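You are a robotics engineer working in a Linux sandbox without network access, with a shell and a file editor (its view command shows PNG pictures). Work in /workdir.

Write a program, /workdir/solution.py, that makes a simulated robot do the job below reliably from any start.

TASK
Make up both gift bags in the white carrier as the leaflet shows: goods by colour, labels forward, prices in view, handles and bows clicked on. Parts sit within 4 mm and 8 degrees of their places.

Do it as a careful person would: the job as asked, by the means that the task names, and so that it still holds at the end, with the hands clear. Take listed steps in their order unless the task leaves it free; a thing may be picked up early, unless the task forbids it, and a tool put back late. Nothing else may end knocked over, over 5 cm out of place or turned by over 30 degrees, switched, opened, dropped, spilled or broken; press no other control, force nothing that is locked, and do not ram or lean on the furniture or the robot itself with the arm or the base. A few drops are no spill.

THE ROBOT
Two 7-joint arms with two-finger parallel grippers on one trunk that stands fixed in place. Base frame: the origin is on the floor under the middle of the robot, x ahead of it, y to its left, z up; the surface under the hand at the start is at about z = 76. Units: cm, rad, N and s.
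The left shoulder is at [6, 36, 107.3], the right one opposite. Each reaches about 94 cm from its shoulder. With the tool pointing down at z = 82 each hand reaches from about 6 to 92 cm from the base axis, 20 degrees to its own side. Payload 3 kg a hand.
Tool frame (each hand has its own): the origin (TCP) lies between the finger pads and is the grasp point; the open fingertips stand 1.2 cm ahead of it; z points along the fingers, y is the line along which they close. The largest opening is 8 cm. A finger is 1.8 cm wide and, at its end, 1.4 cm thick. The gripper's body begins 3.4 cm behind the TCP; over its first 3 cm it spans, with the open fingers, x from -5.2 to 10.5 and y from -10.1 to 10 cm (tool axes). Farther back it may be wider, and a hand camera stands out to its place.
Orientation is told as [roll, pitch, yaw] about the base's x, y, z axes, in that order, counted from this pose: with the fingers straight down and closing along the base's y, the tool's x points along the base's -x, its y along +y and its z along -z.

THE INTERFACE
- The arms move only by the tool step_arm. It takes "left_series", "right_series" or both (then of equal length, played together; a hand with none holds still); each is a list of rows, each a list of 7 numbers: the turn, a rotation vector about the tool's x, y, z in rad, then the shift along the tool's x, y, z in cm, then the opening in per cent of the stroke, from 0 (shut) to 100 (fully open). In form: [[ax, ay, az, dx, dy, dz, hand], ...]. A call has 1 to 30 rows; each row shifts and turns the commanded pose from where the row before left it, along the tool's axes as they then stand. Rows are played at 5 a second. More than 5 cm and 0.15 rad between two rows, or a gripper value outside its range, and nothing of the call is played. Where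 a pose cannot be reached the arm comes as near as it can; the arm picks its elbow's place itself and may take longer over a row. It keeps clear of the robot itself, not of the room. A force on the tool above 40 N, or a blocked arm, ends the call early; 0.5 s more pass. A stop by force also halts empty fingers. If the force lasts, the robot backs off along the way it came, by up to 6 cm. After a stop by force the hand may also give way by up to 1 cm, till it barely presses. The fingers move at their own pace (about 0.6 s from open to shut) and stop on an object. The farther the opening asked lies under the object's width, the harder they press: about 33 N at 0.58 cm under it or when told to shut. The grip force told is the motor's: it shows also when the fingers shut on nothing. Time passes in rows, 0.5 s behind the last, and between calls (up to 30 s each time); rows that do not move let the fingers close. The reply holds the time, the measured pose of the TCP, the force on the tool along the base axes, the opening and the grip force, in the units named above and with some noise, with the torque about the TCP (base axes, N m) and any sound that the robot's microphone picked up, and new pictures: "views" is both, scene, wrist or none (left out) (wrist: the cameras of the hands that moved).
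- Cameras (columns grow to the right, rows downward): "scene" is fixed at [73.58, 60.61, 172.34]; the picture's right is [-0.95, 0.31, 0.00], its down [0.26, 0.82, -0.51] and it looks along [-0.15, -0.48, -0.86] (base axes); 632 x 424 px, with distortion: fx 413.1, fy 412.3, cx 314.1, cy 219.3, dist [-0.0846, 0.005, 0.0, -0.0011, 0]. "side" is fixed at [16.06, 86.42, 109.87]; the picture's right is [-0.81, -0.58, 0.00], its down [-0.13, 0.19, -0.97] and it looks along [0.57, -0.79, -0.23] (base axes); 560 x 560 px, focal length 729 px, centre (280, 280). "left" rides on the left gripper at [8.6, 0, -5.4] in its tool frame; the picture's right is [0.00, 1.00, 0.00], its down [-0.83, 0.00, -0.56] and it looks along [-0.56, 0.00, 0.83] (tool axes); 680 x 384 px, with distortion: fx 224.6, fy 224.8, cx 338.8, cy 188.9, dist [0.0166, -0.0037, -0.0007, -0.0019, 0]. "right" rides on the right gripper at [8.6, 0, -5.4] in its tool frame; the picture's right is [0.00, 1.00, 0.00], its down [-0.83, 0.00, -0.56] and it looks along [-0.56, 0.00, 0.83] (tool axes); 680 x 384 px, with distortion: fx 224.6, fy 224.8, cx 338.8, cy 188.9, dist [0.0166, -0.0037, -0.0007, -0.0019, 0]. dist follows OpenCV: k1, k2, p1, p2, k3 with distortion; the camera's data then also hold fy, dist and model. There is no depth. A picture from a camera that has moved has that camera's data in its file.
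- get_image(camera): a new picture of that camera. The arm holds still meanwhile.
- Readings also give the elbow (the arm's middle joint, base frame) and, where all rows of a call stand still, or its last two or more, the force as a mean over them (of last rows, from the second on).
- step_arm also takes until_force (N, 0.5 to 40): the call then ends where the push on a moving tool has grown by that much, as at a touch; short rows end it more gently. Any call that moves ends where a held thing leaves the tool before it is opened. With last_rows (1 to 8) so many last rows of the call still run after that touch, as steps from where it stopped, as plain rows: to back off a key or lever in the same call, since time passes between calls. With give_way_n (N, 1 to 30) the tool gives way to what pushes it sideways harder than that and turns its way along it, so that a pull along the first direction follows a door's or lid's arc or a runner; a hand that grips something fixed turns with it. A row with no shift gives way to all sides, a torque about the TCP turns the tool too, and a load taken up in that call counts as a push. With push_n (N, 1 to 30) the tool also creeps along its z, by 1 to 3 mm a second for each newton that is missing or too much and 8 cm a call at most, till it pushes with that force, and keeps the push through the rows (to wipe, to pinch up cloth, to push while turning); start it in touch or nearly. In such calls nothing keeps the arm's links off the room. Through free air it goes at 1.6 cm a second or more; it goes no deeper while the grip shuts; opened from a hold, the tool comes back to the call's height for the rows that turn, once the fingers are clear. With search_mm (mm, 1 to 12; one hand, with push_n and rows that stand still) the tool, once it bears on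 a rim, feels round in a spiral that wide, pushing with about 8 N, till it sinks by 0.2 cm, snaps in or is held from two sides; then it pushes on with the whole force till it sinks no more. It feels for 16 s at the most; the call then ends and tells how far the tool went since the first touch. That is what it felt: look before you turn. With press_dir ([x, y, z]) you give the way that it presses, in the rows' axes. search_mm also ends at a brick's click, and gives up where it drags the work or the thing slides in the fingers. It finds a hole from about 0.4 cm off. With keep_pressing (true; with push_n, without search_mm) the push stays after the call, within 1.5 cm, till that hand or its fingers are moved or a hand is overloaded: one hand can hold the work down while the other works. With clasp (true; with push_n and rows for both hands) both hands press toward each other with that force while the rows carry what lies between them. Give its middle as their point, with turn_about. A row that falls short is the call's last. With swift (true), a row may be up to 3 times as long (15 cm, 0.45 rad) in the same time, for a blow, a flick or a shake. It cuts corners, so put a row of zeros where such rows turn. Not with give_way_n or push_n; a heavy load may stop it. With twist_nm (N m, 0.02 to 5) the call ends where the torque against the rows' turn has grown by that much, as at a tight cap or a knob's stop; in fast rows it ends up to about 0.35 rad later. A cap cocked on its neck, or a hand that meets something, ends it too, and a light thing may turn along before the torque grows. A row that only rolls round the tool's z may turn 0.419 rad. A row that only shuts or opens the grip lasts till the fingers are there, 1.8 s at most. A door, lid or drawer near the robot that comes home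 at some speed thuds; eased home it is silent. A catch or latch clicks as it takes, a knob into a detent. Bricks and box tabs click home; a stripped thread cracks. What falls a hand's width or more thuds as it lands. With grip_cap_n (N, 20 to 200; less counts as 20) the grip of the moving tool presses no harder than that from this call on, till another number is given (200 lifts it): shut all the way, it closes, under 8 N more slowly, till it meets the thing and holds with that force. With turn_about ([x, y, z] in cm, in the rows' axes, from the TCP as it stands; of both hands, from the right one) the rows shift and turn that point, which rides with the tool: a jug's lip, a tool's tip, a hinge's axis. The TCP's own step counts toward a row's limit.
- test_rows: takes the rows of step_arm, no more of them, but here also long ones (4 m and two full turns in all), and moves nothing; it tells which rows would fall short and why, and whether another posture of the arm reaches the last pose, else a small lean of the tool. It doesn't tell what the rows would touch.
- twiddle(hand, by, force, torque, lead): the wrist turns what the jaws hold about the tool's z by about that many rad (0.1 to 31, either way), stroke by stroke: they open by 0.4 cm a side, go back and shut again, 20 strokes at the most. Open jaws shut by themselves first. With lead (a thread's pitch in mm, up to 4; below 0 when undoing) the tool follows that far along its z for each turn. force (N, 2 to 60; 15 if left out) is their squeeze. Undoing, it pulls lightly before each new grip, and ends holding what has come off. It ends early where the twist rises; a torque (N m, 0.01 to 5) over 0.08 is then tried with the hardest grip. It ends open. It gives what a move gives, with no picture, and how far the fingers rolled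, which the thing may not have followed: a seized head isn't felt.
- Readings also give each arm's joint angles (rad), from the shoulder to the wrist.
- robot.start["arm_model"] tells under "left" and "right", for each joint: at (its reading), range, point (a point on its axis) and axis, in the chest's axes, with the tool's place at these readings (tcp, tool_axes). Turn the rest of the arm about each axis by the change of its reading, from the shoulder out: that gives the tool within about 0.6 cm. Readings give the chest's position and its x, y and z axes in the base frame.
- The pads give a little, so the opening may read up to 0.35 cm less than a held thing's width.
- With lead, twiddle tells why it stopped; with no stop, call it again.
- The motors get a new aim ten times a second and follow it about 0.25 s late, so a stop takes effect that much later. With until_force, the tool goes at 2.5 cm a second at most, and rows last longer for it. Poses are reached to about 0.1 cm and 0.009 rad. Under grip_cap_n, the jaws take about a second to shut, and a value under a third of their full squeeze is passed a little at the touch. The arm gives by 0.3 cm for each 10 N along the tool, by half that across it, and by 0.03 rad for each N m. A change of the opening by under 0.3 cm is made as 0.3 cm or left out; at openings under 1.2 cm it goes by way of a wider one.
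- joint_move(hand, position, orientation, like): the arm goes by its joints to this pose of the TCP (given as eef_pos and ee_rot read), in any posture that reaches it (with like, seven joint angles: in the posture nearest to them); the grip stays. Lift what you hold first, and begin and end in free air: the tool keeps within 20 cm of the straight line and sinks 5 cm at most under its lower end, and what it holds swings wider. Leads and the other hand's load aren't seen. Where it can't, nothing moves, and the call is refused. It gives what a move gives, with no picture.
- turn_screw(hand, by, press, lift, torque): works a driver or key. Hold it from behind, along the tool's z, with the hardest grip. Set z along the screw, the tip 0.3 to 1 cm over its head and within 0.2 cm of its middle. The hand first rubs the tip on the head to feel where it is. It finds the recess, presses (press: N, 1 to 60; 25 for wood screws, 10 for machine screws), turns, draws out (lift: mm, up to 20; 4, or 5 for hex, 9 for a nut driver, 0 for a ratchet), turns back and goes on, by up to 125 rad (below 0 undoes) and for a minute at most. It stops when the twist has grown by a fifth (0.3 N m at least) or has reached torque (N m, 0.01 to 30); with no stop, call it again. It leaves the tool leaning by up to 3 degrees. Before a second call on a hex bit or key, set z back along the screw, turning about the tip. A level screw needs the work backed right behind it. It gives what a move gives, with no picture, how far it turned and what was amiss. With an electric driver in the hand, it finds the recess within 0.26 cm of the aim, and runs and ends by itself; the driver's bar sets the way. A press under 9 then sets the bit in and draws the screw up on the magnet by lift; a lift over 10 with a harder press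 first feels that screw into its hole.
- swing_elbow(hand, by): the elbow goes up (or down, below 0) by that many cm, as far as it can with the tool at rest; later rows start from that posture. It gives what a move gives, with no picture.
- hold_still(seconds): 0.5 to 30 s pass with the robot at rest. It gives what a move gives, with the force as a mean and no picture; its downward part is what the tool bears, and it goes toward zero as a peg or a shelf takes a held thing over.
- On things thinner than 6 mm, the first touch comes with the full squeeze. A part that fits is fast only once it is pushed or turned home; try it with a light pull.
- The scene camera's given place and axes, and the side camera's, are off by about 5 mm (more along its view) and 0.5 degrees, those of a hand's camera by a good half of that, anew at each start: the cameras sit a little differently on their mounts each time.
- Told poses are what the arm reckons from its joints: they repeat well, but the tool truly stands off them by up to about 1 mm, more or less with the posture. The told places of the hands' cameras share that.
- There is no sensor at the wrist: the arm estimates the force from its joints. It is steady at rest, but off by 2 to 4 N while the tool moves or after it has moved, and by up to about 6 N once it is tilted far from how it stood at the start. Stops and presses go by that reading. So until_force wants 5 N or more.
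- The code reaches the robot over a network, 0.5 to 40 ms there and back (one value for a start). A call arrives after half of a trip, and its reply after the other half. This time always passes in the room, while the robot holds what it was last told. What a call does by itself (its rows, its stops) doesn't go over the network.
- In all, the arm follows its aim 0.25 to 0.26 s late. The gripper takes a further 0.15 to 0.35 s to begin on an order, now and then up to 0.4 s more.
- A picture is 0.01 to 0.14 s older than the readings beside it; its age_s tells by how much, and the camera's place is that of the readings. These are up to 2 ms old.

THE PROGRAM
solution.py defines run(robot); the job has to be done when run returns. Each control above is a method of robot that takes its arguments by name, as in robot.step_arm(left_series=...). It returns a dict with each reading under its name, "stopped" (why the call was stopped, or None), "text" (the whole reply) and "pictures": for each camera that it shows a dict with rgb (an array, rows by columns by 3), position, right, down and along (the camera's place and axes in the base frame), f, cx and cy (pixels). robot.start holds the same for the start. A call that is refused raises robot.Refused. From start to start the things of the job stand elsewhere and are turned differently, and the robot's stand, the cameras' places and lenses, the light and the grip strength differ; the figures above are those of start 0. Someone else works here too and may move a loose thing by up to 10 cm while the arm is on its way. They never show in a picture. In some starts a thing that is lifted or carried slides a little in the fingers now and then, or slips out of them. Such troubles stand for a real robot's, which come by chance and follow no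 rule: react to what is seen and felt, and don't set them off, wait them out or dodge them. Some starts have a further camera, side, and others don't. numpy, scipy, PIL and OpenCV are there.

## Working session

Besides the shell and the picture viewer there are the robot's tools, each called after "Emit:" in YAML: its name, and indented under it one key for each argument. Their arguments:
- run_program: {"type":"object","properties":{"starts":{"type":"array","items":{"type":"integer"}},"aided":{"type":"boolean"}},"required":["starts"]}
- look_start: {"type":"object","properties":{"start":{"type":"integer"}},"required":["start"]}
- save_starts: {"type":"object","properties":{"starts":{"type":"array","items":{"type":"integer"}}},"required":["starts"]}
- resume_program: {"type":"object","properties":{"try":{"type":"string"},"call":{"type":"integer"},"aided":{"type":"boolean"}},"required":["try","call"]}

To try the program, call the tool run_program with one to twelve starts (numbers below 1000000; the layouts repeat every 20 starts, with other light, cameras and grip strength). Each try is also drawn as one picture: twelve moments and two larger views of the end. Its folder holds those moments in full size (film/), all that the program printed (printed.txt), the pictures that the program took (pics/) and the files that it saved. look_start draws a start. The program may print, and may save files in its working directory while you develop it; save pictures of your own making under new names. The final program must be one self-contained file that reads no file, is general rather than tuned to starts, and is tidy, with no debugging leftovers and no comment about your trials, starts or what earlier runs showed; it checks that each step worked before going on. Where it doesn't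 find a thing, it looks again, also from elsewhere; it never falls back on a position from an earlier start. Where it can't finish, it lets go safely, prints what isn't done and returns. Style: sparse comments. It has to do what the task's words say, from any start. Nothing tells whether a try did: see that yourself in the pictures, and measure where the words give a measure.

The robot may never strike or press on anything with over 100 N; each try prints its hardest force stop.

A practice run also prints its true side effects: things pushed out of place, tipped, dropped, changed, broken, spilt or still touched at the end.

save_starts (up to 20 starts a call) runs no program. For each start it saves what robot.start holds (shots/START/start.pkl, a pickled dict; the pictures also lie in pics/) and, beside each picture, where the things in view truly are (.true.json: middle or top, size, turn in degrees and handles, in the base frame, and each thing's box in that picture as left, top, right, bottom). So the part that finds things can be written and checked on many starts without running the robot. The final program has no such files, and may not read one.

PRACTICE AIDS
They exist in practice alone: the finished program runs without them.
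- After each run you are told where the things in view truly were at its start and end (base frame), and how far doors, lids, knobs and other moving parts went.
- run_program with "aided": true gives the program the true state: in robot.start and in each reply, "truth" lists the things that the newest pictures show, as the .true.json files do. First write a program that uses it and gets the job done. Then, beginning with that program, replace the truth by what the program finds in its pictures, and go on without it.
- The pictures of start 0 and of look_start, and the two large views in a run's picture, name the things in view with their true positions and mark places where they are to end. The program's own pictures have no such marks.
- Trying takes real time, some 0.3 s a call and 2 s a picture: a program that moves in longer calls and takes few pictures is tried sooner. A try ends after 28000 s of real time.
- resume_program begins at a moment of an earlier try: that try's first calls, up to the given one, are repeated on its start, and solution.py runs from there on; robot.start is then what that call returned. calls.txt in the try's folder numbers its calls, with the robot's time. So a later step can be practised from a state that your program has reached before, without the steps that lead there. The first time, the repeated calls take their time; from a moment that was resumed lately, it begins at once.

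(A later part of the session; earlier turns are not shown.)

```bash
cd /workdir && cat src/f_find.py src/d_sight.py
```

```text
# ---------------------------------------------------------------- finding things anywhere on the table

AREA = np.array([(46, -64, TABLE + 0.2), (100, 64, TABLE + 21)])
VOXEL = 0.4
UPRIGHT, TUMBLED = (1, 1, 0.4, 0.3, 0.3, 10), (1, 1, 0.6, 10, 10, 10)


def on_plane(view, image, origin, across, down, size):
    """The picture laid out on a grid of points, with zero for those that the camera can't see."""
    H = view.K @ inv(view.pose)[:3] @ np.array([(*across, 0), (*down, 0), (*origin, 1)]).T
    laid = cv2.warpPerspective(image, H, size, flags=cv2.INTER_LINEAR | cv2.WARP_INVERSE_MAP)
    if H[2, 2] + min(0, H[2, 0] * size[0]) + min(0, H[2, 1] * size[1]) < 0:
        laid[H[2, 0] * np.arange(size[0]) + H[2, 1] * np.arange(size[1])[:, None] + H[2, 2] < 0] = 0
    return laid


def best_views(thing, pose, views, count=8):
    """The views that show most of a thing."""
    points = apply(pose, thing.shape.corners[::max(1, len(thing.shape.corners) // 12)])
    worth = np.array([v.shows(points).mean() / apart(v.pose, frame(points.mean(0)))[0] for v in views])
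    return [views[i] for i in np.argsort(-worth)[:count] if worth[i] > 0]


def refined(thing, pose, views, others, spread, reach=10):
    """The belief that a guessed pose leads to."""
    trial = Thing(thing.kind, thing.colour, pose)
    belief = Belief(trial, frame(trial.middle), spread)
    near = [t for t in others if np.linalg.norm(t.middle - trial.middle) < t.shape.radius + 22]
    views = best_views(thing, pose, views)
    if views:
        fit([belief], views, near, reach)
    return belief


def find_printed(thing, views, others):
    """The most likely belief about an upright thing whose flat print faces the robot."""
    level, yaws, step = {"leaflet": (TABLE, range(-18, 19, 6), 1.5), "carrier": (TABLE, range(-19, 20, 2), 0.5),
                         "flag": (TABLE + 0.8, range(-24, 25, 12), 0.5)}[thing.kind]
    own = thing.prints[0]
    small = cv2.resize(own.image, None, fx=0.5, fy=0.5, interpolation=cv2.INTER_AREA)
    m, span = own.MARGIN, int(62 / own.step / 2)
    corner = own.points[m:m + 2, m:m + 2].mean((0, 1))
    across, down = 2 * (own.points[m, m + 1] - own.points[m, m]), 2 * (own.points[m + 1, m] - own.points[m, m])
    size = small.shape[1] + 2 * span, small.shape[0] + 2
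    frames = [upright(x, 0, level, yaw - 90) for yaw in yaws for x in np.arange(50, 98, step)]
    scores = np.zeros((len(frames), 2 * span + 1))
    for view in views:
        image = cv2.GaussianBlur(view.pale, (0, 0), 1)
        for score, T in zip(scores, frames):
            if apply(inv(T), view.pose[:3, 3])[1] < corner[1] - 4:
                laid = on_plane(view, image, apply(T, corner - span * across - down), T[:3, :3] @ across, T[:3, :3] @ down, size)
                score += np.maximum(cv2.matchTemplate(laid, small, cv2.TM_CCOEFF_NORMED).max(0), 0) ** 4
    best = zip(*np.unravel_index(np.argsort(-scores, None)[:2000], scores.shape))
    poses = [frames[i] @ frame((j - span) * across) for i, j in best]
    poses = [T for T in poses if all(apart(T, t.pose)[0] > 2.5 for t in others if t.kind == thing.kind)]
    spread = (1, 1, 0.1, 0.3, 3 if thing.kind == "flag" else 0.3, 6)
    beliefs = [refined(thing, T, views, others, spread) for T in distinct(poses, (0, 0, 0), 3, 2.5)]
    for belief in beliefs:
        belief.score = sum(own.likeness(belief.pose, v) for v in views) / np.linalg.norm(stripes(own.image, 11))
    return max(beliefs, key=lambda b: b.score, default=None)


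def covered(view, bodies):
    mask = np.zeros(view.size[::-1], np.uint8)
    mask[-26:] = 1
    for shape, T in bodies:
        for solid in shape.solids:
            corners = apply(T, solid.corners)
            if solid.look != CLEAR and apply(inv(view.pose), corners)[:, 2].min() > 0.5:
                cv2.fillConvexPoly(mask, cv2.convexHull(view.project(corners).round().astype(np.int32)), 1)
    return cv2.dilate(mask, np.ones((5, 5)))


def occupancy(colour, views, others):
    """For each voxel over the table that no other thing fills, the share of the views in which it has this colour."""
    nx, ny, nz = ((AREA[1] - AREA[0]) / VOXEL).astype(int)
    sums = np.zeros((nz, nx, ny, 2), np.float32)
    for view in views:
        rgb = view.rgb
        own, rival = (cv2.dilate(tint(rgb, c), np.ones((2, 2))) for c in sorted(COLOURS, key=colour.__ne__))
        free = 1 - covered(view, [*view.screens, *((t.shape, t.pose) for t in others if t.colour)])
        image = np.dstack([own * free, (1 - 0.7 * rival) * free]).astype(np.float32)
        for k in range(nz):
            sums[k] += on_plane(view, image, AREA[0] + k * VOXEL * EZ, VOXEL * EY, VOXEL * EX, (ny, nx))
    volume = np.moveaxis(sums[..., 0] / (sums[..., 1] + 0.6), 0, -1)
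    cells = np.argwhere(volume > 0.15)
    for other in others:
        local = apply(inv(other.pose), AREA[0] + VOXEL * cells)
        near = np.nonzero(((local > other.shape.low - 0.4) & (local < other.shape.high + 0.4)).all(1))[0]
        volume[tuple(cells[near[other.shape.gap(local[near]) < (0.3 if other.colour else 0)]].T)] = 0
    return volume


@lru_cache(None)
def rests(kind):
    """The ways a part can stand, and those it can lie: its frames on a support."""
    lying = {"tote": [], "bow": [turn(EY, roll) @ turn(EX, tilt) @ turn(EZ, face) for roll in (-20, 0, 20)
                                 for tilt in (60, 82, 104) for face in (0, 180)]}.get(kind, [turn(EX, 90)])
    yaws = range(0, 360, {"tote": 6, "handle": 6}.get(kind, 15))
    return [[turn(EZ, yaw) @ shift(0, 0, -apply(tilt, SHAPES[kind].corners)[:, 2].min()) @ tilt for tilt in tilts for yaw in yaws]
            for tilts in ([np.eye(4)], lying) if tilts]


@lru_cache(None)
def probes(kind):
    """Points that must have the part's colour, the first being its anchor, and points round it that should not."""
    shape, random = SHAPES[kind], np.random.default_rng(0)
    tinted = Shape([s for s in shape.solids if s.look == TINT])
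    anchor, lowest = {"handle": ((0, 0, 16.1), 4), "tote": ((0, -5.2, 9.1), 8),
                      "gel": ((0, 0, 15.4), 10.5)}.get(kind, ((0, 0, 4.5), -1))
    points = random.uniform((*shape.low[:2] - 2, lowest), shape.high + 2, (30000, 3))
    gap = tinted.gap(points)
    return np.vstack([anchor, points[(gap > -0.4) & (gap < -0.05)][:120]]), points[(gap > 0.4) & (gap < 1)][:120]


def guesses(kind, frames, volume):
    """Poses and their scores, by how well the part fills a patch of its colour and no more."""
    core, shell = probes(kind)
    pad, poses, scores = 55, [], []
    wide = np.ascontiguousarray(np.pad(volume ** 2, pad))
    strides, wide = np.array(wide.strides) // wide.itemsize, wide.ravel()
    spots = [np.argwhere(layer > 0.45) for layer in np.moveaxis(volume, 2, 0)]
    for T in frames:
        anchor = apply(T, core[0])
        inner, outer = (np.round((apply(T, p) - anchor) / VOXEL).astype(int) @ strides for p in (core, shell))
        heights = anchor[2] + np.array([0, 0.4, 0.8] + [-0.4, 1.3] * (kind == "bow")) - (AREA[0, 2] - TABLE)
        cells = np.vstack([np.c_[spots[k], np.full(len(spots[k]), k)] for k in np.unique(np.round(heights / VOXEL).astype(int))])
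        at = (cells + pad) @ strides
        for count, kept in ((16, 300), (None, 12)):
            score = wide[at[:, None] + inner[:count]].mean(1) - 0.5 * wide[at[:, None] + outer[:count]].mean(1)
            order = np.argsort(-score)[:kept]
            cells, at, score = cells[order], at[order], score[order]
        poses += [moved(T, AREA[0] + VOXEL * cell - anchor) for cell in cells]
        scores += list(score)
    return [poses[i] for i in np.argsort(scores)[::-1]]


def distinct(poses, middle, count, far, wide=180):
    """The first poses that differ from each other by a distance or an angle."""
    poses, kept = np.array(poses).reshape(-1, 4, 4), []
    while len(poses) and len(kept) < count:
        kept.append(poses[0])
        away = np.linalg.norm((poses - poses[0]) @ np.r_[middle, 1], axis=1)
        poses = poses[(away > far) | (np.einsum("nij,ij->n", poses[:, :3, :3], poses[0, :3, :3]) < 1 + 2 * np.cos(np.radians(wide)))]
    return kept


def find_tinted(thing, views, others):
    """The most likely belief about a coloured part, wherever it stands or lies."""
    volume, middle = occupancy(thing.colour, views, others), thing.shape.middle
    families = [guesses(thing.kind, frames, volume) for frames in rests(thing.kind)]
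    refine = lambda poses: [refined(thing, T, views, others, spread_for(thing, T)) for T in poses]
    firsts = (8, 1.5, 15) if thing.kind == "tote" else (3, 2.5)
    best = max(refine([T for poses in families for T in distinct(poses, middle, *firsts)]),
               key=lambda b: b.score + 0.2 * (standing(b.pose) and thing.kind != "bow"), default=None)
    if best and thing.kind == "bow":
        near = [[T for T in poses if np.linalg.norm(apply(T - best.pose, middle)) < 2] for poses in families]
        best = max([best] + refine(distinct(near[0], middle, 2, 9, 25) + distinct(near[1], middle, 12, 9, 25)), key=lambda b: b.score)
    for angle in {"bow": (180, 180), "tote": (180,), "gel": (90, 45, -45)}.get(thing.kind, ()) if best else ():
        best = max([best] + refine([best.pose @ turn(EZ, angle)]), key=lambda b: b.score)
    return best


def standing(pose):
    return pose[2, 2] > 0.98


def spread_for(thing, pose):
    return UPRIGHT if standing(pose) and thing.kind != "bow" else TUMBLED


def greenness(rgb):
    r, g, b = np.moveaxis(np.log(np.maximum(rgb, 0) + 0.03), -1, 0)
    return ramp(g - r, 0.03, 0.15) * ramp(g - b, 0.1, 0.3)


def face_evidence(thing, pose, views, bodies):
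    """How well the views bear out which way a part faces."""
    if thing.kind == "pouf":
        leaf = apply(pose, LEAF)
        return sum(greenness(sample(v.rgb, v.project(leaf)[None])[0]) @ v.shows(leaf, bodies) for v in views) / 2
    return sum(p.likeness(pose, v, bodies, 4) for v in views for p in thing.prints)


def orient(thing, views, others):
    """Turns a bottle or pouf about its own axis to where its label or leaf shows, if it does."""
    views, bodies = best_views(thing, thing.pose, views, 6), [(t.shape, t.pose) for t in others if t.colour]
    if thing.kind == "pouf":
        turns = [turn(EZ, a) @ shift(0, 0, 4.5) @ turn(EY, b) @ shift(0, 0, -4.5) for a in (0, 180)
                 for b in ((0,) if standing(thing.pose) else (0, 180))]
    else:
        turns = [turn(EZ, a) for a in range(0, 360, 6)]
    evidence = np.array([face_evidence(thing, thing.pose @ T, views, bodies) for T in turns])
    thing.faced = evidence.max() > 2
    if thing.faced:
        thing.put(thing.pose @ turns[evidence.argmax()])


SURE = {"leaflet": 0.8, "carrier": 0.6, "flag": 0.4, "tote": 0.35, "gel": 0.27, "mist": 0.3, "pouf": 0.62, "handle": 0.4, "bow": 0.42}


def find(thing, views, others):
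    """Searches the whole table for a thing; tells whether it was found."""
    belief = (find_tinted if thing.colour else find_printed)(thing, views, others)
    if belief is None or belief.score < SURE[thing.kind]:
        return False
    thing.put(belief.pose)
    if thing.kind == "mist" and not standing(thing.pose):
        thing.put(thing.pose @ turn(EZ, heading(thing.pose[2, :2]) - 90))
        thing.faced = False
    elif thing.kind in ("gel", "mist", "pouf"):
        orient(thing, views, others)
        thing.put(refined(thing, thing.pose, views, others, spread_for(thing, thing.pose), 6).pose)
    if standing(thing.pose) and thing.pose[0, 1] * {"handle": 1, "mist": -(not thing.faced)}.get(thing.kind, 0) < 0:
        thing.put(thing.pose @ turn(EZ, 180))
    return True


def find_stand(kind, held, slots, views, others):
    """The board that things stand in, from where they are and where its slots lie."""
    stand = Thing(kind)
    poses = [upright(*t.pose[:2, 3], TABLE, heading(t.pose[:3, 0])) @ inv(slot) for t in held for slot in slots]
    best = max((refined(stand, T, views, others, (1, 1, 0.1, 0.3, 0.3, 4), 12) for T in poses), key=lambda b: b.score, default=None)
    stand.pose = best.pose if best and best.score > 0.5 else None
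    return stand


def colours_shown(leaflet, views):
    """The colours of the left and the right bag in the leaflet's first panel."""
    patch = [[(u + du, 0, 20 + dv) for du in (-1, 0, 1) for dv in (-1, 0, 1)] for u in (-16.5, -10.7)]
    points = apply(leaflet.pose @ turn(EX, -14), patch).reshape(-1, 3)
    lead = 0
    for view in views:
        rgb = sample(view.rgb, view.project(points)[None])[0]
        lead += ((tint(rgb, COLOURS[0]) - tint(rgb, COLOURS[1])) * view.shows(points)) @ np.repeat((1, -1), 9)
    return COLOURS if lead >= 0 else COLOURS[::-1]


# ---------------------------------------------------------------- pictures

def ramp(x, low, high):
    return np.clip((x - low) / (high - low), 0, 1)


def tint(rgb, colour):
    """How surely white-balanced pixels have this colour, from 0 to 1."""
    r, g, b = np.moveaxis(np.log(np.maximum(rgb, 0) + 0.03), -1, 0)
    if colour == "purple":
        return ramp(b - g, 0.08, 0.3) * ramp(b - r, -0.15, 0.0)
    return ramp(r - b, 0.55, 1.0) * ramp(g - b, 0.05, 0.2) * ramp(r - g, 0.2, 0.35)


def sample(image, pixels):
    flat = pixels.reshape(-1, pixels.shape[-2], 2).astype(np.float32)
    values = cv2.remap(image, flat, None, cv2.INTER_LINEAR, borderMode=cv2.BORDER_REPLICATE)
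    return values.reshape(pixels.shape[:-1] + image.shape[2:])


class Lens:
    """What is learnt about one hand camera: how it truly sits, and what white looks like to it."""

    def __init__(self):
        self.fix, self.white = np.eye(4), np.array([200, 180, 160], np.float32)


class View:
    """An undistorted picture, with the bodies (shape, frame) of the robot that stood in the way."""

    def __init__(self, picture, lens, screens):
        self.K = np.array([[picture["f"], 0, picture["cx"]], [0, picture.get("fy", picture["f"]), picture["cy"]], [0, 0, 1]])
        self.size = np.array(picture["rgb"].shape[1::-1])
        maps = cv2.initUndistortRectifyMap(self.K, np.array(picture.get("dist", np.zeros(5))), None, self.K,
                                           tuple(self.size), cv2.CV_32FC1)
        self.raw = cv2.remap(picture["rgb"], *maps, cv2.INTER_CUBIC, borderMode=cv2.BORDER_REPLICATE)
        U, _, V = np.linalg.svd(np.array([picture["right"], picture["down"], picture["along"]]).T)
        self.told, self.lens, self.screens = frame(picture["position"], U @ V), lens, screens

    @property
    def pose(self):
        return self.told @ self.lens.fix

    @property
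    def rgb(self):
        return self.raw / self.lens.white

    @property
    def pale(self):
        return np.minimum.reduce(cv2.split(self.rgb))

    def project(self, points):
        local = apply(inv(self.pose), points)
        return local[..., :2] / np.maximum(local[..., 2:], 1e-3) * np.diag(self.K)[:2] + self.K[:2, 2]

    def rays(self, pixels):
        return unit(np.concatenate([(pixels - self.K[:2, 2]) / np.diag(self.K)[:2], np.ones_like(pixels[..., :1])], -1))

    def shows(self, points, bodies=(), grow=0.15):
        pixels = self.project(points)
        shown = ((pixels > 4) & (pixels < self.size - (5, 26))).all(1)
        for shape, T in (*self.screens, *bodies):
            if shown.any():
                shown[shown] = ~shape.hides(T, self.pose[:3, 3], points[shown], grow)
        return shown


# ---------------------------------------------------------------- fitting shapes to pictures

def outline(shape, T, eye):
    """The edges of a shape that show from the eye: points, tangents, inward hints, looks, and which bound it."""
    e = shape.edges
    toward = apply(inv(T), eye) - e[:, :3]
    one, other = (toward * e[:, 6:9]).sum(1) > 0, (toward * e[:, 9:12]).sum(1) > 0
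    bend = (e[:, 6:9] * e[:, 9:12]).sum(1)
    keep = (one != other) | (one & other & ((bend < 0.5) | (bend > 0.99995)))
    keep[keep] = ~shape.hides(T, eye, apply(T, e[keep, :3]), -0.03)
    e, R = e[keep], T[:3, :3].T
    return apply(T, e[:, :3]), e[:, 3:6] @ R, -(e[:, 6:9] + e[:, 9:12]) @ R, e[:, 12], (one != other)[keep]


def edge_cues(thing, T, view, bodies, reach):
    """For each edge point in view: the picture's normal there, and where and how strongly edges lie along it."""
    points, tangents, inward, looks, bounding = outline(thing.shape, T, view.pose[:3, 3])
    pixels = view.project(points)
    along = view.project(points + 0.01 * tangents) - pixels
    keep = view.shows(points, bodies) & (np.linalg.norm(along, axis=1) > 1e-4 * view.K[0, 0] / 3)
    if keep.sum() < 3:
        return None
    points, pixels, along, looks, bounding = points[keep], pixels[keep], unit(along[keep]), looks[keep], bounding[keep]
    normals = along[:, ::-1] * (1, -1)
    inward = view.project(points + 0.01 * inward[keep]) - pixels
    normals *= np.where((normals * inward).sum(1, keepdims=True) > 0, -1, 1)
    steps = np.arange(-reach - 3, reach + 4.0)
    grid, rgb = pixels[:, None] + steps[:, None] * normals[:, None], view.rgb
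    profile = sum(sample(rgb, grid + k * along[:, None]) for k in (-1.5, 0, 1.5)) / 3
    slope = np.linalg.norm(profile[:, 3:-1] - profile[:, 1:-3], axis=2)
    before, here, after = slope[:, :-2], slope[:, 1:-1], slope[:, 2:]
    peak = (here > before) & (here >= after)
    offsets = steps[3:-3] + 0.5 * (after - before) / np.maximum(2 * here - before - after, 1e-6) * peak
    contrast = here / (profile[:, 3:-3].mean(2) + 0.25)
    weights = peak * contrast ** 2 / (contrast ** 2 + 0.08 ** 2)
    if thing.colour and (looks == TINT).any():
        own = tint(profile, thing.colour)
        inside, outside = own[:, 1:-5], own[:, 6:]
        gate = np.where(bounding[:, None], inside * (1 - 0.7 * outside), np.minimum(inside, outside) * 0.6)
        weights *= np.where(looks[:, None] == TINT, gate, 0.6)
    return points, pixels, normals, offsets, weights


def adjoint(T, centre):
    """Maps a small motion in the frame T to one in world axes about the centre."""
    R, A = T[:3, :3], np.zeros((6, 6))
    A[:3, :3], A[3:, 3:], A[:3, 3:] = R, R, np.cross(T[:3, 3] - centre, R.T).T
    return A


class Belief:
    """A frame that a thing is tied to, and how far (cm, degrees) it may be off along and about that frame's axes."""

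    def __init__(self, thing, anchor, spread, start=None):
        self.thing, self.anchor, self.spread = thing, anchor, np.array(spread) * ([1] * 3 + [np.pi / 180] * 3)
        self.prior = self.pose = thing.pose if start is None else start
        self.score = self.support = 0.0


def fit(beliefs, views, others=(), reach=12, play=0.04):
    """Moves the beliefs, and each camera a little, till the things' edges and prints meet those in the views."""
    centre, n = beliefs[0].thing.middle, len(beliefs)
    about = lambda x: shift(*centre) @ twist(x) @ shift(*-centre)
    drift = np.zeros((len(views), 6))
    for blur in [b for b in (reach / 2.5, reach / 6) if b > 1.5] + [1.2]:
        cues = []
        for i, belief in enumerate(beliefs):
            bodies = [(t.shape, t.pose) for t in others] + [(b.thing.shape, b.pose) for b in beliefs if b is not belief]
            for j, view in enumerate(views):
                T = about(-drift[j]) @ belief.pose
                for cue in (edge_cues(belief.thing, T, view, bodies, int(2.5 * blur + 1)),
                            *(p.cues(T, view, bodies, 2.5 * blur + 1) for p in belief.thing.prints)):
                    if cue is not None:
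                        cues.append((i, j, apply(inv(T), cue[0]), *cue[1:]))
        for sigma in blur * np.array([1, 1, 0.85, 0.7, 0.6, 0.5]):
            H, g, tally = np.zeros((6 * (n + len(views)),) * 2), np.zeros(6 * (n + len(views))), np.zeros((n, 2))
            for i, j, local, pixels, normals, offsets, weights in cues:
                view, points = views[j], apply(about(-drift[j]) @ beliefs[i].pose, local)
                now, C = view.project(points), view.pose
                miss = offsets - ((now - pixels) * normals).sum(1, keepdims=True)
                odds = weights * np.exp(-0.5 * (miss / sigma) ** 2)
                total = odds.sum(1)
                trust, miss = total / (total + 0.1), (odds * miss).sum(1) / (total + 1e-9)
                pull = np.c_[normals * view.K[0, 0], -(normals * (now - view.K[:2, 2])).sum(1)] @ C[:3, :3].T
                pull /= ((points - C[:3, 3]) @ C[:3, 2])[:, None]
                J = np.c_[pull, np.cross(points - centre, pull)]
                w = trust * min(1, 120 / len(points)) / (0.7 + 0.3 * sigma) ** 2
                rows = np.r_[6 * i:6 * i + 6, 6 * (n + j):6 * (n + j) + 6]
                J = np.c_[J, -J]
                H[np.ix_(rows, rows)] += J.T @ (J * w[:, None])
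                g[rows] += J.T @ (w * miss)
                tally[i] += np.minimum(total / 0.25, 1).sum(), len(points)
            ties = [(b.anchor, b.spread, shift(*-centre) @ b.pose @ inv(b.prior) @ shift(*centre)) for b in beliefs]
            ties += [(v.pose, np.array([play] * 3 + [0.001] * 3), twist(x)) for v, x in zip(views, drift)]
            for k, (anchor, spread, gone) in enumerate(ties):
                W = np.linalg.inv(adjoint(anchor, centre)) / spread[:, None]
                H[6 * k:6 * k + 6, 6 * k:6 * k + 6] += W.T @ W
                g[6 * k:6 * k + 6] -= W.T @ W @ np.r_[gone[:3, 3], rotvec(gone)]
            step = np.linalg.solve(H, g).reshape(-1, 6)
            drift += step[n:]
            for belief, x, (met, seen) in zip(beliefs, step, tally):
                belief.pose, belief.score, belief.support = about(x) @ belief.pose, met / max(seen, 10), met
    return drift
```

```bash
cd /workdir && cat src/c_parts.py; cat tmp/lib.py; cat tmp/tr.py
```

```text
# ---------------------------------------------------------------- the hand and the parts
# A part's frame has x to its right, y to its back and z up, from the middle of its foot.

CAMERA = frame((8.6, 0, -5.4), np.array([[0, 1, 0], [-0.8264, 0, -0.5632], [-0.5632, 0, 0.8264]]).T)


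def mirrored(levels):
    return [(x * a, y * b, z) for x, y, z in levels for a in (-1, 1) for b in (-1, 1)]


PALM = Shape([Solid(mirrored([(1.9, 10.2, -3.4), (3.2, 10.3, -8), (3.2, 10.3, -10.5)]), BULK),
              box((-5.3, 0), (-1.5, 1.5), (-9.5, -4.2)), box((8.75, 10.7), (-1.5, 1.5), (-8.1, -4.4)),
              rod((3, 0, -10), (9, 0, -7.2), 0.9, BULK, 6), lathe([(4.7, -10), (5.2, -29)], BULK, 8),
              rod((0, 0, -14), (-6.3, -6.3, -14), 3.2, BULK, 6)], step=1.3)


@lru_cache(None)
def fingers(opening):
    levels = ((0.9, 1.4, 1.2), (1.0, 1.55, -0.7), (1.05, 2.6, -2.6), (1.05, 2.6, -3.5))
    return Shape([Solid([(x, side * (opening / 2 + y), z) for half, thick, z in levels
                         for x in (-half, half) for y in (0, thick)], BULK) for side in (-1, 1)], step=0.4)


def oblong(xs, ys, z):
    return [(xs[0], ys[0], z), (xs[1], ys[0], z), (xs[1], ys[1], z), (xs[0], ys[1], z)]


def tote_shape():
    solids = [box((-6.45, 6.45), (-5.35, 5.35), (0, 0.2), TINT), box((-6.15, 6.15), (-5.05, 0.05), (0.2, 7), TINT),
              box((-6.15, 6.15), (0, 5.05), (0.2, 3.5), TINT)]
    octagon = [(x - 2.6, y + 2.62, 3.5) for x, y in ((3.4, 1.15), (2.15, 2.4), (-2.15, 2.4), (-3.4, 1.15),
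                                                     (-3.4, -1.15), (-2.15, -2.4), (2.15, -2.4), (3.4, -1.15))]
    marks = [mark(corners, EZ) for corners in (octagon, ring(3.65, 2.6, 3.5, 2.4, 40), oblong((2.75, 6.05), (-4.6, -4.2), 7),
                                               oblong((-6.1, 2.35), (-5, -0.25), 7))]
    for s in (-1, 1):
        for zs, look in (((8.85, 9.5), TINT), ((0.2, 8.85), CLEAR)):
            solids += [box((s * 6.15, s * 6.45), (-5.35, 5.35), zs, look), box((-6.45, 6.45), (s * 5.05, s * 5.35), zs, look)]
        solids.append(box((s * 6.44, s * 7.8), (-0.78, 0.78), (5.7, 9.15), TINT))
        marks.append(mark(ring(s * 7.1, 0, 9.15, 0.45, 10), EZ))
    return Shape(solids, marks)


def carrier_shape():
    solids = [box((-16.5, 16.5), (s * 5.62, s * 6.6), (0, 2.4), PLAIN) for s in (-1, 1)]
    solids += [box(xs, (-6.6, 6.6), (0, 2.4), PLAIN) for xs in ((-16.5, -15.52), (-2.1, 2.1), (15.52, 16.5))]
    return Shape(solids + [box((-16, 16), (-6, 6), (0, 0.95))], prints=[Print("carrier", 0.15, 2.25, flat(-6.6))], step=0.8)


def handle_shape():
    arc = [(2.6 + 4.5 * np.cos(a), 0, 11.6 + 4.5 * np.sin(a)) for a in np.linspace(0, np.pi / 2, 9)]
    half = np.array([(7.1, 0, 0)] + arc)
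    line = np.vstack([half, half[::-1] * (-1, 1, 1)])
    return Shape([rod(a, b, 0.3, TINT) for a, b in zip(line, line[1:])], step=0.4)


def gel_shape():
    prints = [Print(colour + " gel", 0.1, 11.8, wrapped(3.3, 2.25), colour) for colour in COLOURS]
    return Shape([lathe([(1.82, 13.9), (1.82, 16.85), (1.7, 17)], TINT),
                  lathe([(2.6, 0.2), (3.15, 1.1), (3.2, 2.0), (3.2, 11.2), (2.7, 12.7)], TINT, squash=0.675),
                  lathe([(2.7, 0), (3.3, 1), (3.3, 12), (2, 13.9)], CLEAR, 16, 0.69)],
                 prints=prints + [Print("gel back", 0.1, 7.8, wrapped(-3.3, -2.25))])


def mist_shape():
    return Shape([lathe([(2.15, 0.2), (2.15, 13.7)], TINT), lathe([(1.17, 15.0), (1.17, 16.65)], PLAIN),
                  lathe([(0.6, 17.2), (0.6, 18.7)], PLAIN, 16),
                  lathe([(2.25, 0), (2.25, 14.3), (1.6, 15)], CLEAR, 16), lathe([(1.6, 15), (1.6, 19.4)], CLEAR, 16)],
                 prints=[Print(colour + " mist", 0.1, 13.4, wrapped(2.25, 2.25), colour) for colour in COLOURS])


LEAF = [(-3.05, 1.4, 3), (-3.35, 1.3, 4), (-3.45, 1.3, 5), (-3.25, 1.3, 6), (-2.85, 1.3, 7), (-2.15, 1.4, 8), (-1.45, 1.2, 9)]


def pouf_shape():
    rings = [ring(-0.05, 0.05, 4.52 + 4.45 * np.sin(a), 3.5 * np.cos(a) ** 0.89, 24, 0.6 / np.cos(a) ** 0.22)
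             for a in np.linspace(-1.45, 1.45, 13)]
    leaf = [(x + dx, y, z) for x, _, z in LEAF[:5] + [(-3.05, 0, 8.8), (-1.25, 0, 9.5)] for dx in (-0.3, 0.3) for y in (0.6, 2)]
    return Shape([Solid(np.vstack(rings), TINT), Solid(leaf, BULK)])


def bow_shape():
    clip = [box((-0.9, 0.9), ys, zs, TINT) for ys, zs in (((-0.58, 0.58), (1.15, 2.7)), ((-0.58, -0.36), (0, 1.15)),
                                                          ((0.36, 0.58), (0, 1.15)))]
    lobes = [Solid(corners.reshape(-1, 3) * 0.04 - (4.5, 4.5, 0), TINT) for corners in pattern("bow")]
    return Shape(clip + lobes + [box((-0.5, 0.5), (-1.1, 0.6), (2.6, 3.7))], step=0.4)


def flag_shape():
    return Shape([box((-2.1, 2.1), (-0.1, 0.1), (5.5, 9.5), PLAIN), box((-1.5, 1.5), (-0.1, 0.1), (0, 5.5), PLAIN)],
                 prints=[Print("flag", 0.1, 9.3, flat(-0.1))], step=0.4)


def leaflet_shape():
    return Shape([Solid([(x, y, z) for x in (-21, 21) for y, z in ((0, 0), (7.4, 29.6), (11.5, 0))], BULK)],
                 prints=[Print("leaflet", 0.4, 30, flat(0, 14))], step=1.2)


def tray_shape():
    solids = [box((-13.3, 13.3), (-12.5, 12.5), (0, 0.8), PLAIN)]
    for y in (-9.4, -1.8):
        solids += [box((4.3, 13.3), (y + s * 2.4, y + s * 2.7), (0.8, 3), PLAIN) for s in (-1, 1)]
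        solids += [box(xs, (y - 2.7, y + 2.7), (0.8, 3), PLAIN) for xs in ((4.3, 4.6), (13, 13.3))]
    for y in (5.2, 10.7):
        solids.append(box((7.3, 11.7), (y - 0.65, y + 0.65), (0.8, 2.3), PLAIN))
    return Shape(solids, step=0.7)


def board_shape():
    solids = [box((-13, 13), (-14.75, 14.75), (0, 0.8), PLAIN)]
    solids += [box((x - 1, x + 1), (y - 1, y + 1), (0.8, 4.8), PLAIN) for x in (-7.1, 7.1) for y in (7, 12.5)]
    solids += [box((-9.7, -6.7), (y - 0.3, y + 0.3), (0.8, 2.7), PLAIN) for y in (-10.35, -2.85)]
    return Shape(solids, step=0.5)


SHAPES = {"tray": tray_shape(), "board": board_shape(), "leaflet": leaflet_shape(), "carrier": carrier_shape(),
          "tote": tote_shape(), "flag": flag_shape(), "pouf": pouf_shape(), "gel": gel_shape(), "mist": mist_shape(),
          "handle": handle_shape(), "bow": bow_shape()}
RIBBON = Shape([Solid(np.vstack([solid.corners for solid in SHAPES["bow"].solids[3:]]), BULK)])
FLAG_SLOTS, HANDLE_SLOTS = [shift(9.5, y, 0) for y in (5.2, 10.7)], [shift(0, y, 0) for y in (7, 12.5)]


class Thing:
    """A thing on the table, in a hand (its holder) or in another thing (its host)."""

    def __init__(self, kind, colour=None, pose=None, shape=None):
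        self.kind, self.colour, self.pose, self.shape = kind, colour, pose, shape or SHAPES[kind]
        self.name = f"{colour} {kind}" if colour else kind
        self.prints = [p for p in self.shape.prints if p.colour in (None, colour)]
        self.holder, self.host, self.guests, self.faced, self.placed = None, None, [], True, False

    @property
    def middle(self):
        return apply(self.pose, self.shape.middle)

    def put(self, pose):
        for guest in self.guests:
            guest.put(pose @ inv(self.pose) @ guest.pose)
        self.pose = pose
        if self.holder:
            self.holder.grip = inv(self.holder.pose) @ pose

    def squash(self, ratio):
        """A bow gives along the line on which the fingers close, and springs back."""
        self.shape = SHAPES[self.kind]
        if self.kind == "bow" and ratio < 0.97:
            squeeze = inv(self.holder.grip) @ np.diag([1, ratio, 1, 1]) @ self.holder.grip
            self.shape = Shape([Solid(apply(squeeze, s.corners), s.look) for s in self.shape.solids], step=0.5)

    def lodge(self, host):
        if self.host:
            self.host.guests.remove(self)
        self.host, self.placed = host, False
        if host:
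            host.guests.append(self)
import pickle,sys,time,glob,os
sys.path.insert(0,'/workdir/tmp')
from mont import mont
for _f in sorted(glob.glob('/workdir/src/[a-m]_*.py')): exec(compile(open(_f).read(),_f,'exec'))
np.set_printoptions(precision=2,suppress=True,linewidth=170)
def bright(a,g=0.7): return np.clip((a/255.)**g*255,0,255).astype(np.uint8)
def oldviews(S):
    out=[]
    for s in S:
        L=Lens(); sc=[(fingers(round(s['w'],1)),s['T'])]
        if 'poses' in s:
            o='left' if s['hand']=='right' else 'right'; sc+=[(fingers(round(s['widths'][o],1)),s['poses'][o]),(PALM,s['poses'][o])]
        v=View(s['pic'],L,sc); L.fix=inv(v.told)@s['C']; L.white=np.float32({'left':(195,162,140),'right':(190,176,160)}[s['hand']]); v.tag=s['tag']; out.append(v)
    return out
def overlay(v,items,z=2,others=(),crop=True,size=None,text=''):
    im=cv2.resize(bright(v.raw[...,::-1]),None,fx=z,fy=z,interpolation=cv2.INTER_CUBIC); U=[]
    for k,(sh,T) in enumerate(items):
        P=outline(sh,T,v.pose[:3,3])[0]
        if len(P): P=P[v.shows(P,[b for j,b in enumerate(items) if j!=k]+list(others))]
        for u in (v.project(P)+.5)*z-.5: cv2.circle(im,(int(round(u[0]*8)),int(round(u[1]*8))),6,[(0,255,0),(255,255,0),(0,0,255)][min(k,1)],-1,cv2.LINE_AA,3)
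        if k==0: U=v.project(apply(T,sh.corners))*z
    if crop:
        lo,hi=np.clip(U.min(0),0,v.size*z),np.clip(U.max(0),0,v.size*z); c=(lo+hi)/2; r=int(max((hi-lo).max()/2*1.15,40))
        im=cv2.getRectSubPix(im,(2*r,2*r),(float(c[0]),float(c[1])))
        im=cv2.resize(im,(size or 480,)*2,interpolation=cv2.INTER_AREA if 2*r>(size or 480) else cv2.INTER_CUBIC)
    if v.pose[2,1]>-0.05: im=cv2.rotate(im,cv2.ROTATE_180)
    if text: cv2.putText(im,text,(5,16),0,0.5,(0,0,0),3); cv2.putText(im,text,(5,16),0,0.5,(0,255,255),1)
    return im
def rect(v,T,plane,lim,ppc=40,grid=1,label=''):
    ax,val=plane; u=np.arange(lim[0],lim[1],1/ppc); w=np.arange(lim[3],lim[2],-1/ppc); U,V=np.meshgrid(u,w)
    P=np.stack({'z':[U,V,0*U+val],'y':[U,0*U+val,V],'x':[0*U+val,U,V]}[ax],-1)
    px=v.project(apply(T,P)).astype(np.float32)
    o=bright(cv2.remap(v.raw,px[...,0],px[...,1],cv2.INTER_CUBIC))[...,::-1].copy()
    for a in np.arange(np.ceil(lim[0]),lim[1],grid):
        for b in np.arange(np.ceil(lim[2]),lim[3],grid):
            cv2.drawMarker(o,(int(round((a-lim[0])*ppc)),int(round((lim[3]-b)*ppc))),(0,255,0) if a and b else (255,255,0),cv2.MARKER_CROSS,5,1)
        cv2.putText(o,'%g'%a,(int((a-lim[0])*ppc)-5,12),0,0.4,(255,0,0),1)
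    for b in np.arange(np.ceil(lim[2]),lim[3],grid): cv2.putText(o,'%g'%b,(0,int((lim[3]-b)*ppc)+4),0,0.4,(255,0,0),1)
    cv2.putText(o,label+' %s=%g'%plane,(25,30),0,0.55,(0,0,0),2)
    return o
def p6(T): return np.r_[T[:3,3],Rotation.from_matrix(T[:3,:3]).as_euler('xyz',degrees=True)]
from truth import things as _things
NAMES={'gift tote':'tote','rose pouf':'pouf','shower gel':'gel','body mist':'mist','tote handle':'handle','clip bow':'bow','price flag':'flag','bag carrier':'carrier','bag leaflet':'leaflet'}
def from_truth(ts):
    out=[]
    for t in ts:
        k=[v for n,v in NAMES.items() if n in t['name']]
        if not k: continue
        k=k[0]; c={'purple':'purple','violet':'purple','orange':'orange','citrus':'orange'}.get(t['name'].split()[0])
        if k=='leaflet': continue
        T=upright(*t['centre'],t['yaw'])@turn(EX,t['tilt'] if k!='flag' else -t['tilt'])@shift(0,0,-t['size'][2]/2)
        out.append(Thing(k,c,T))
    return out
OFFS={0:(0,0),1:(0,0),2:(5,5),3:(5,5),4:(0,0),5:(-5,-5),6:(0,10),7:(5,0),8:(5,5),9:(0,0),10:(5,0),11:(0,5),12:(5,5),13:(0,5),14:(5,-10),15:(-5,5),16:(5,-10),17:(0,-5),18:(0,-10),19:(-5,10)}
def load(run):
    run=glob.glob('/workdir/runs/%03d_*'%run)[0] if isinstance(run,int) else run
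    V=[]; lenses={}
    for k,s in enumerate(pickle.load(open(run+'/log.pkl','rb'))):
        h=s['hand']; o='left' if h=='right' else 'right'
        if h not in lenses: lenses[h]=Lens(); lenses[h].fix,lenses[h].white=s['lens']
        sc=[(fingers(round(s['widths'][h],1)),s['poses'][h]),(fingers(round(s['widths'][o],1)),s['poses'][o]),(PALM,s['poses'][o])]
        v=View(dict(s['pic'],rgb=cv2.imdecode(s['png'],1)),lenses[h],sc); v.tag,v.id,v.hand,v.log=s['tag'],k,h,s; del s['png']
        v.things=[Thing(*t) for t in s['things'] if t[0] in SHAPES]; V.append(v)
    return V
def upr(v,txt=True):
    a=bright(v.raw[...,::-1]).copy()
    if v.pose[2,1]>-0.05: a=cv2.rotate(a,cv2.ROTATE_180)
    if txt: cv2.putText(a,f"{v.id} {v.hand[0]} {v.tag}",(10,20),0,0.7,(0,255,0),2)
    return a
def get(v,name): return [t for t in v.things if t.name==name][0]
def truths(V):
    seen={}
    for v in V:
        for t in v.log['truth'] or []: seen[t['name'],tuple(t['centre'])]=t
    return list(seen.values())
def rig_at(V,k):
    """a Rig (no robot) as it stood at view k"""
    s=V[k].log; rig=Rig.__new__(Rig); rig.robot=None; rig.overview=V[:16]; rig.things=V[k].things
    rig.left,rig.right=rig.arms=[Arm(h) for h in HANDS]; rig.left.other,rig.right.other=rig.right,rig.left
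    for a in rig.arms:
        a.aim=a.pose=s['poses'][a.name]; a.joints=s['joints'][a.name]; a.width=a.opening=s['widths'][a.name]; a.lens=[v for v in V if v.hand==a.name][0].lens
    survey_table(rig)
    return rig
def hold(rig,arm,part): arm.load,part.holder=part,arm; part.put(part.pose)
def sheet(ims,cols,f='/workdir/tmp/o.png'):
    h=max(i.shape[0] for i in ims); w=max(i.shape[1] for i in ims); rows=-(-len(ims)//cols); S=np.zeros((rows*h,cols*w,3),np.uint8)
    for k,i in enumerate(ims): S[k//cols*h:k//cols*h+i.shape[0],k%cols*w:k%cols*w+i.shape[1]]=i
    cv2.imwrite(f,S)
import sys,re,glob
# tr.py RUN START [from-regex [to-regex]] [-v]
a=[x for x in sys.argv[1:] if x[:1]!='-']; v='-v' in sys.argv; q='-q' in sys.argv
L=open('/workdir/runs/%03d_start%s/trace.txt'%(int(a[0]),a[1])).read().split('\n')
i=next((k for k,l in enumerate(L) if re.search(a[2] if len(a)>2 else 'INSTALL',l)),0)
j=next((k for k,l in enumerate(L) if k>i and len(a)>3 and re.search(a[3],l)),len(L))
for l in L[i:j]:
    l=re.sub(r"(left|right) joints allow a turn about the tool's z of: \[[^\]]*\]( / )?",'',l)
    l=re.sub(r"stopped in row (\d+) \(\w+ hand\): the force on the tool changed by as much as was asked",r'TOUCH r\1',l).replace("'until_force': ",'uf').replace('tilt ','t')
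    l=l.replace("; the commanded pose now lies on the row's line, as far along as the tool got",'')
    l=re.sub(r'(?<=\S) +',' ',l).replace('[ ','[')
    if not v and l.startswith('  #') and ('view' in l or 1) and not re.search(r'TOUCH|stop|click|thud|sound|push_n|short|left the|\] w [\d.]+ \S',l): continue
    if q and (l.startswith('    fit') or l.startswith('checkpoint')): continue
    print(l[:330])
```

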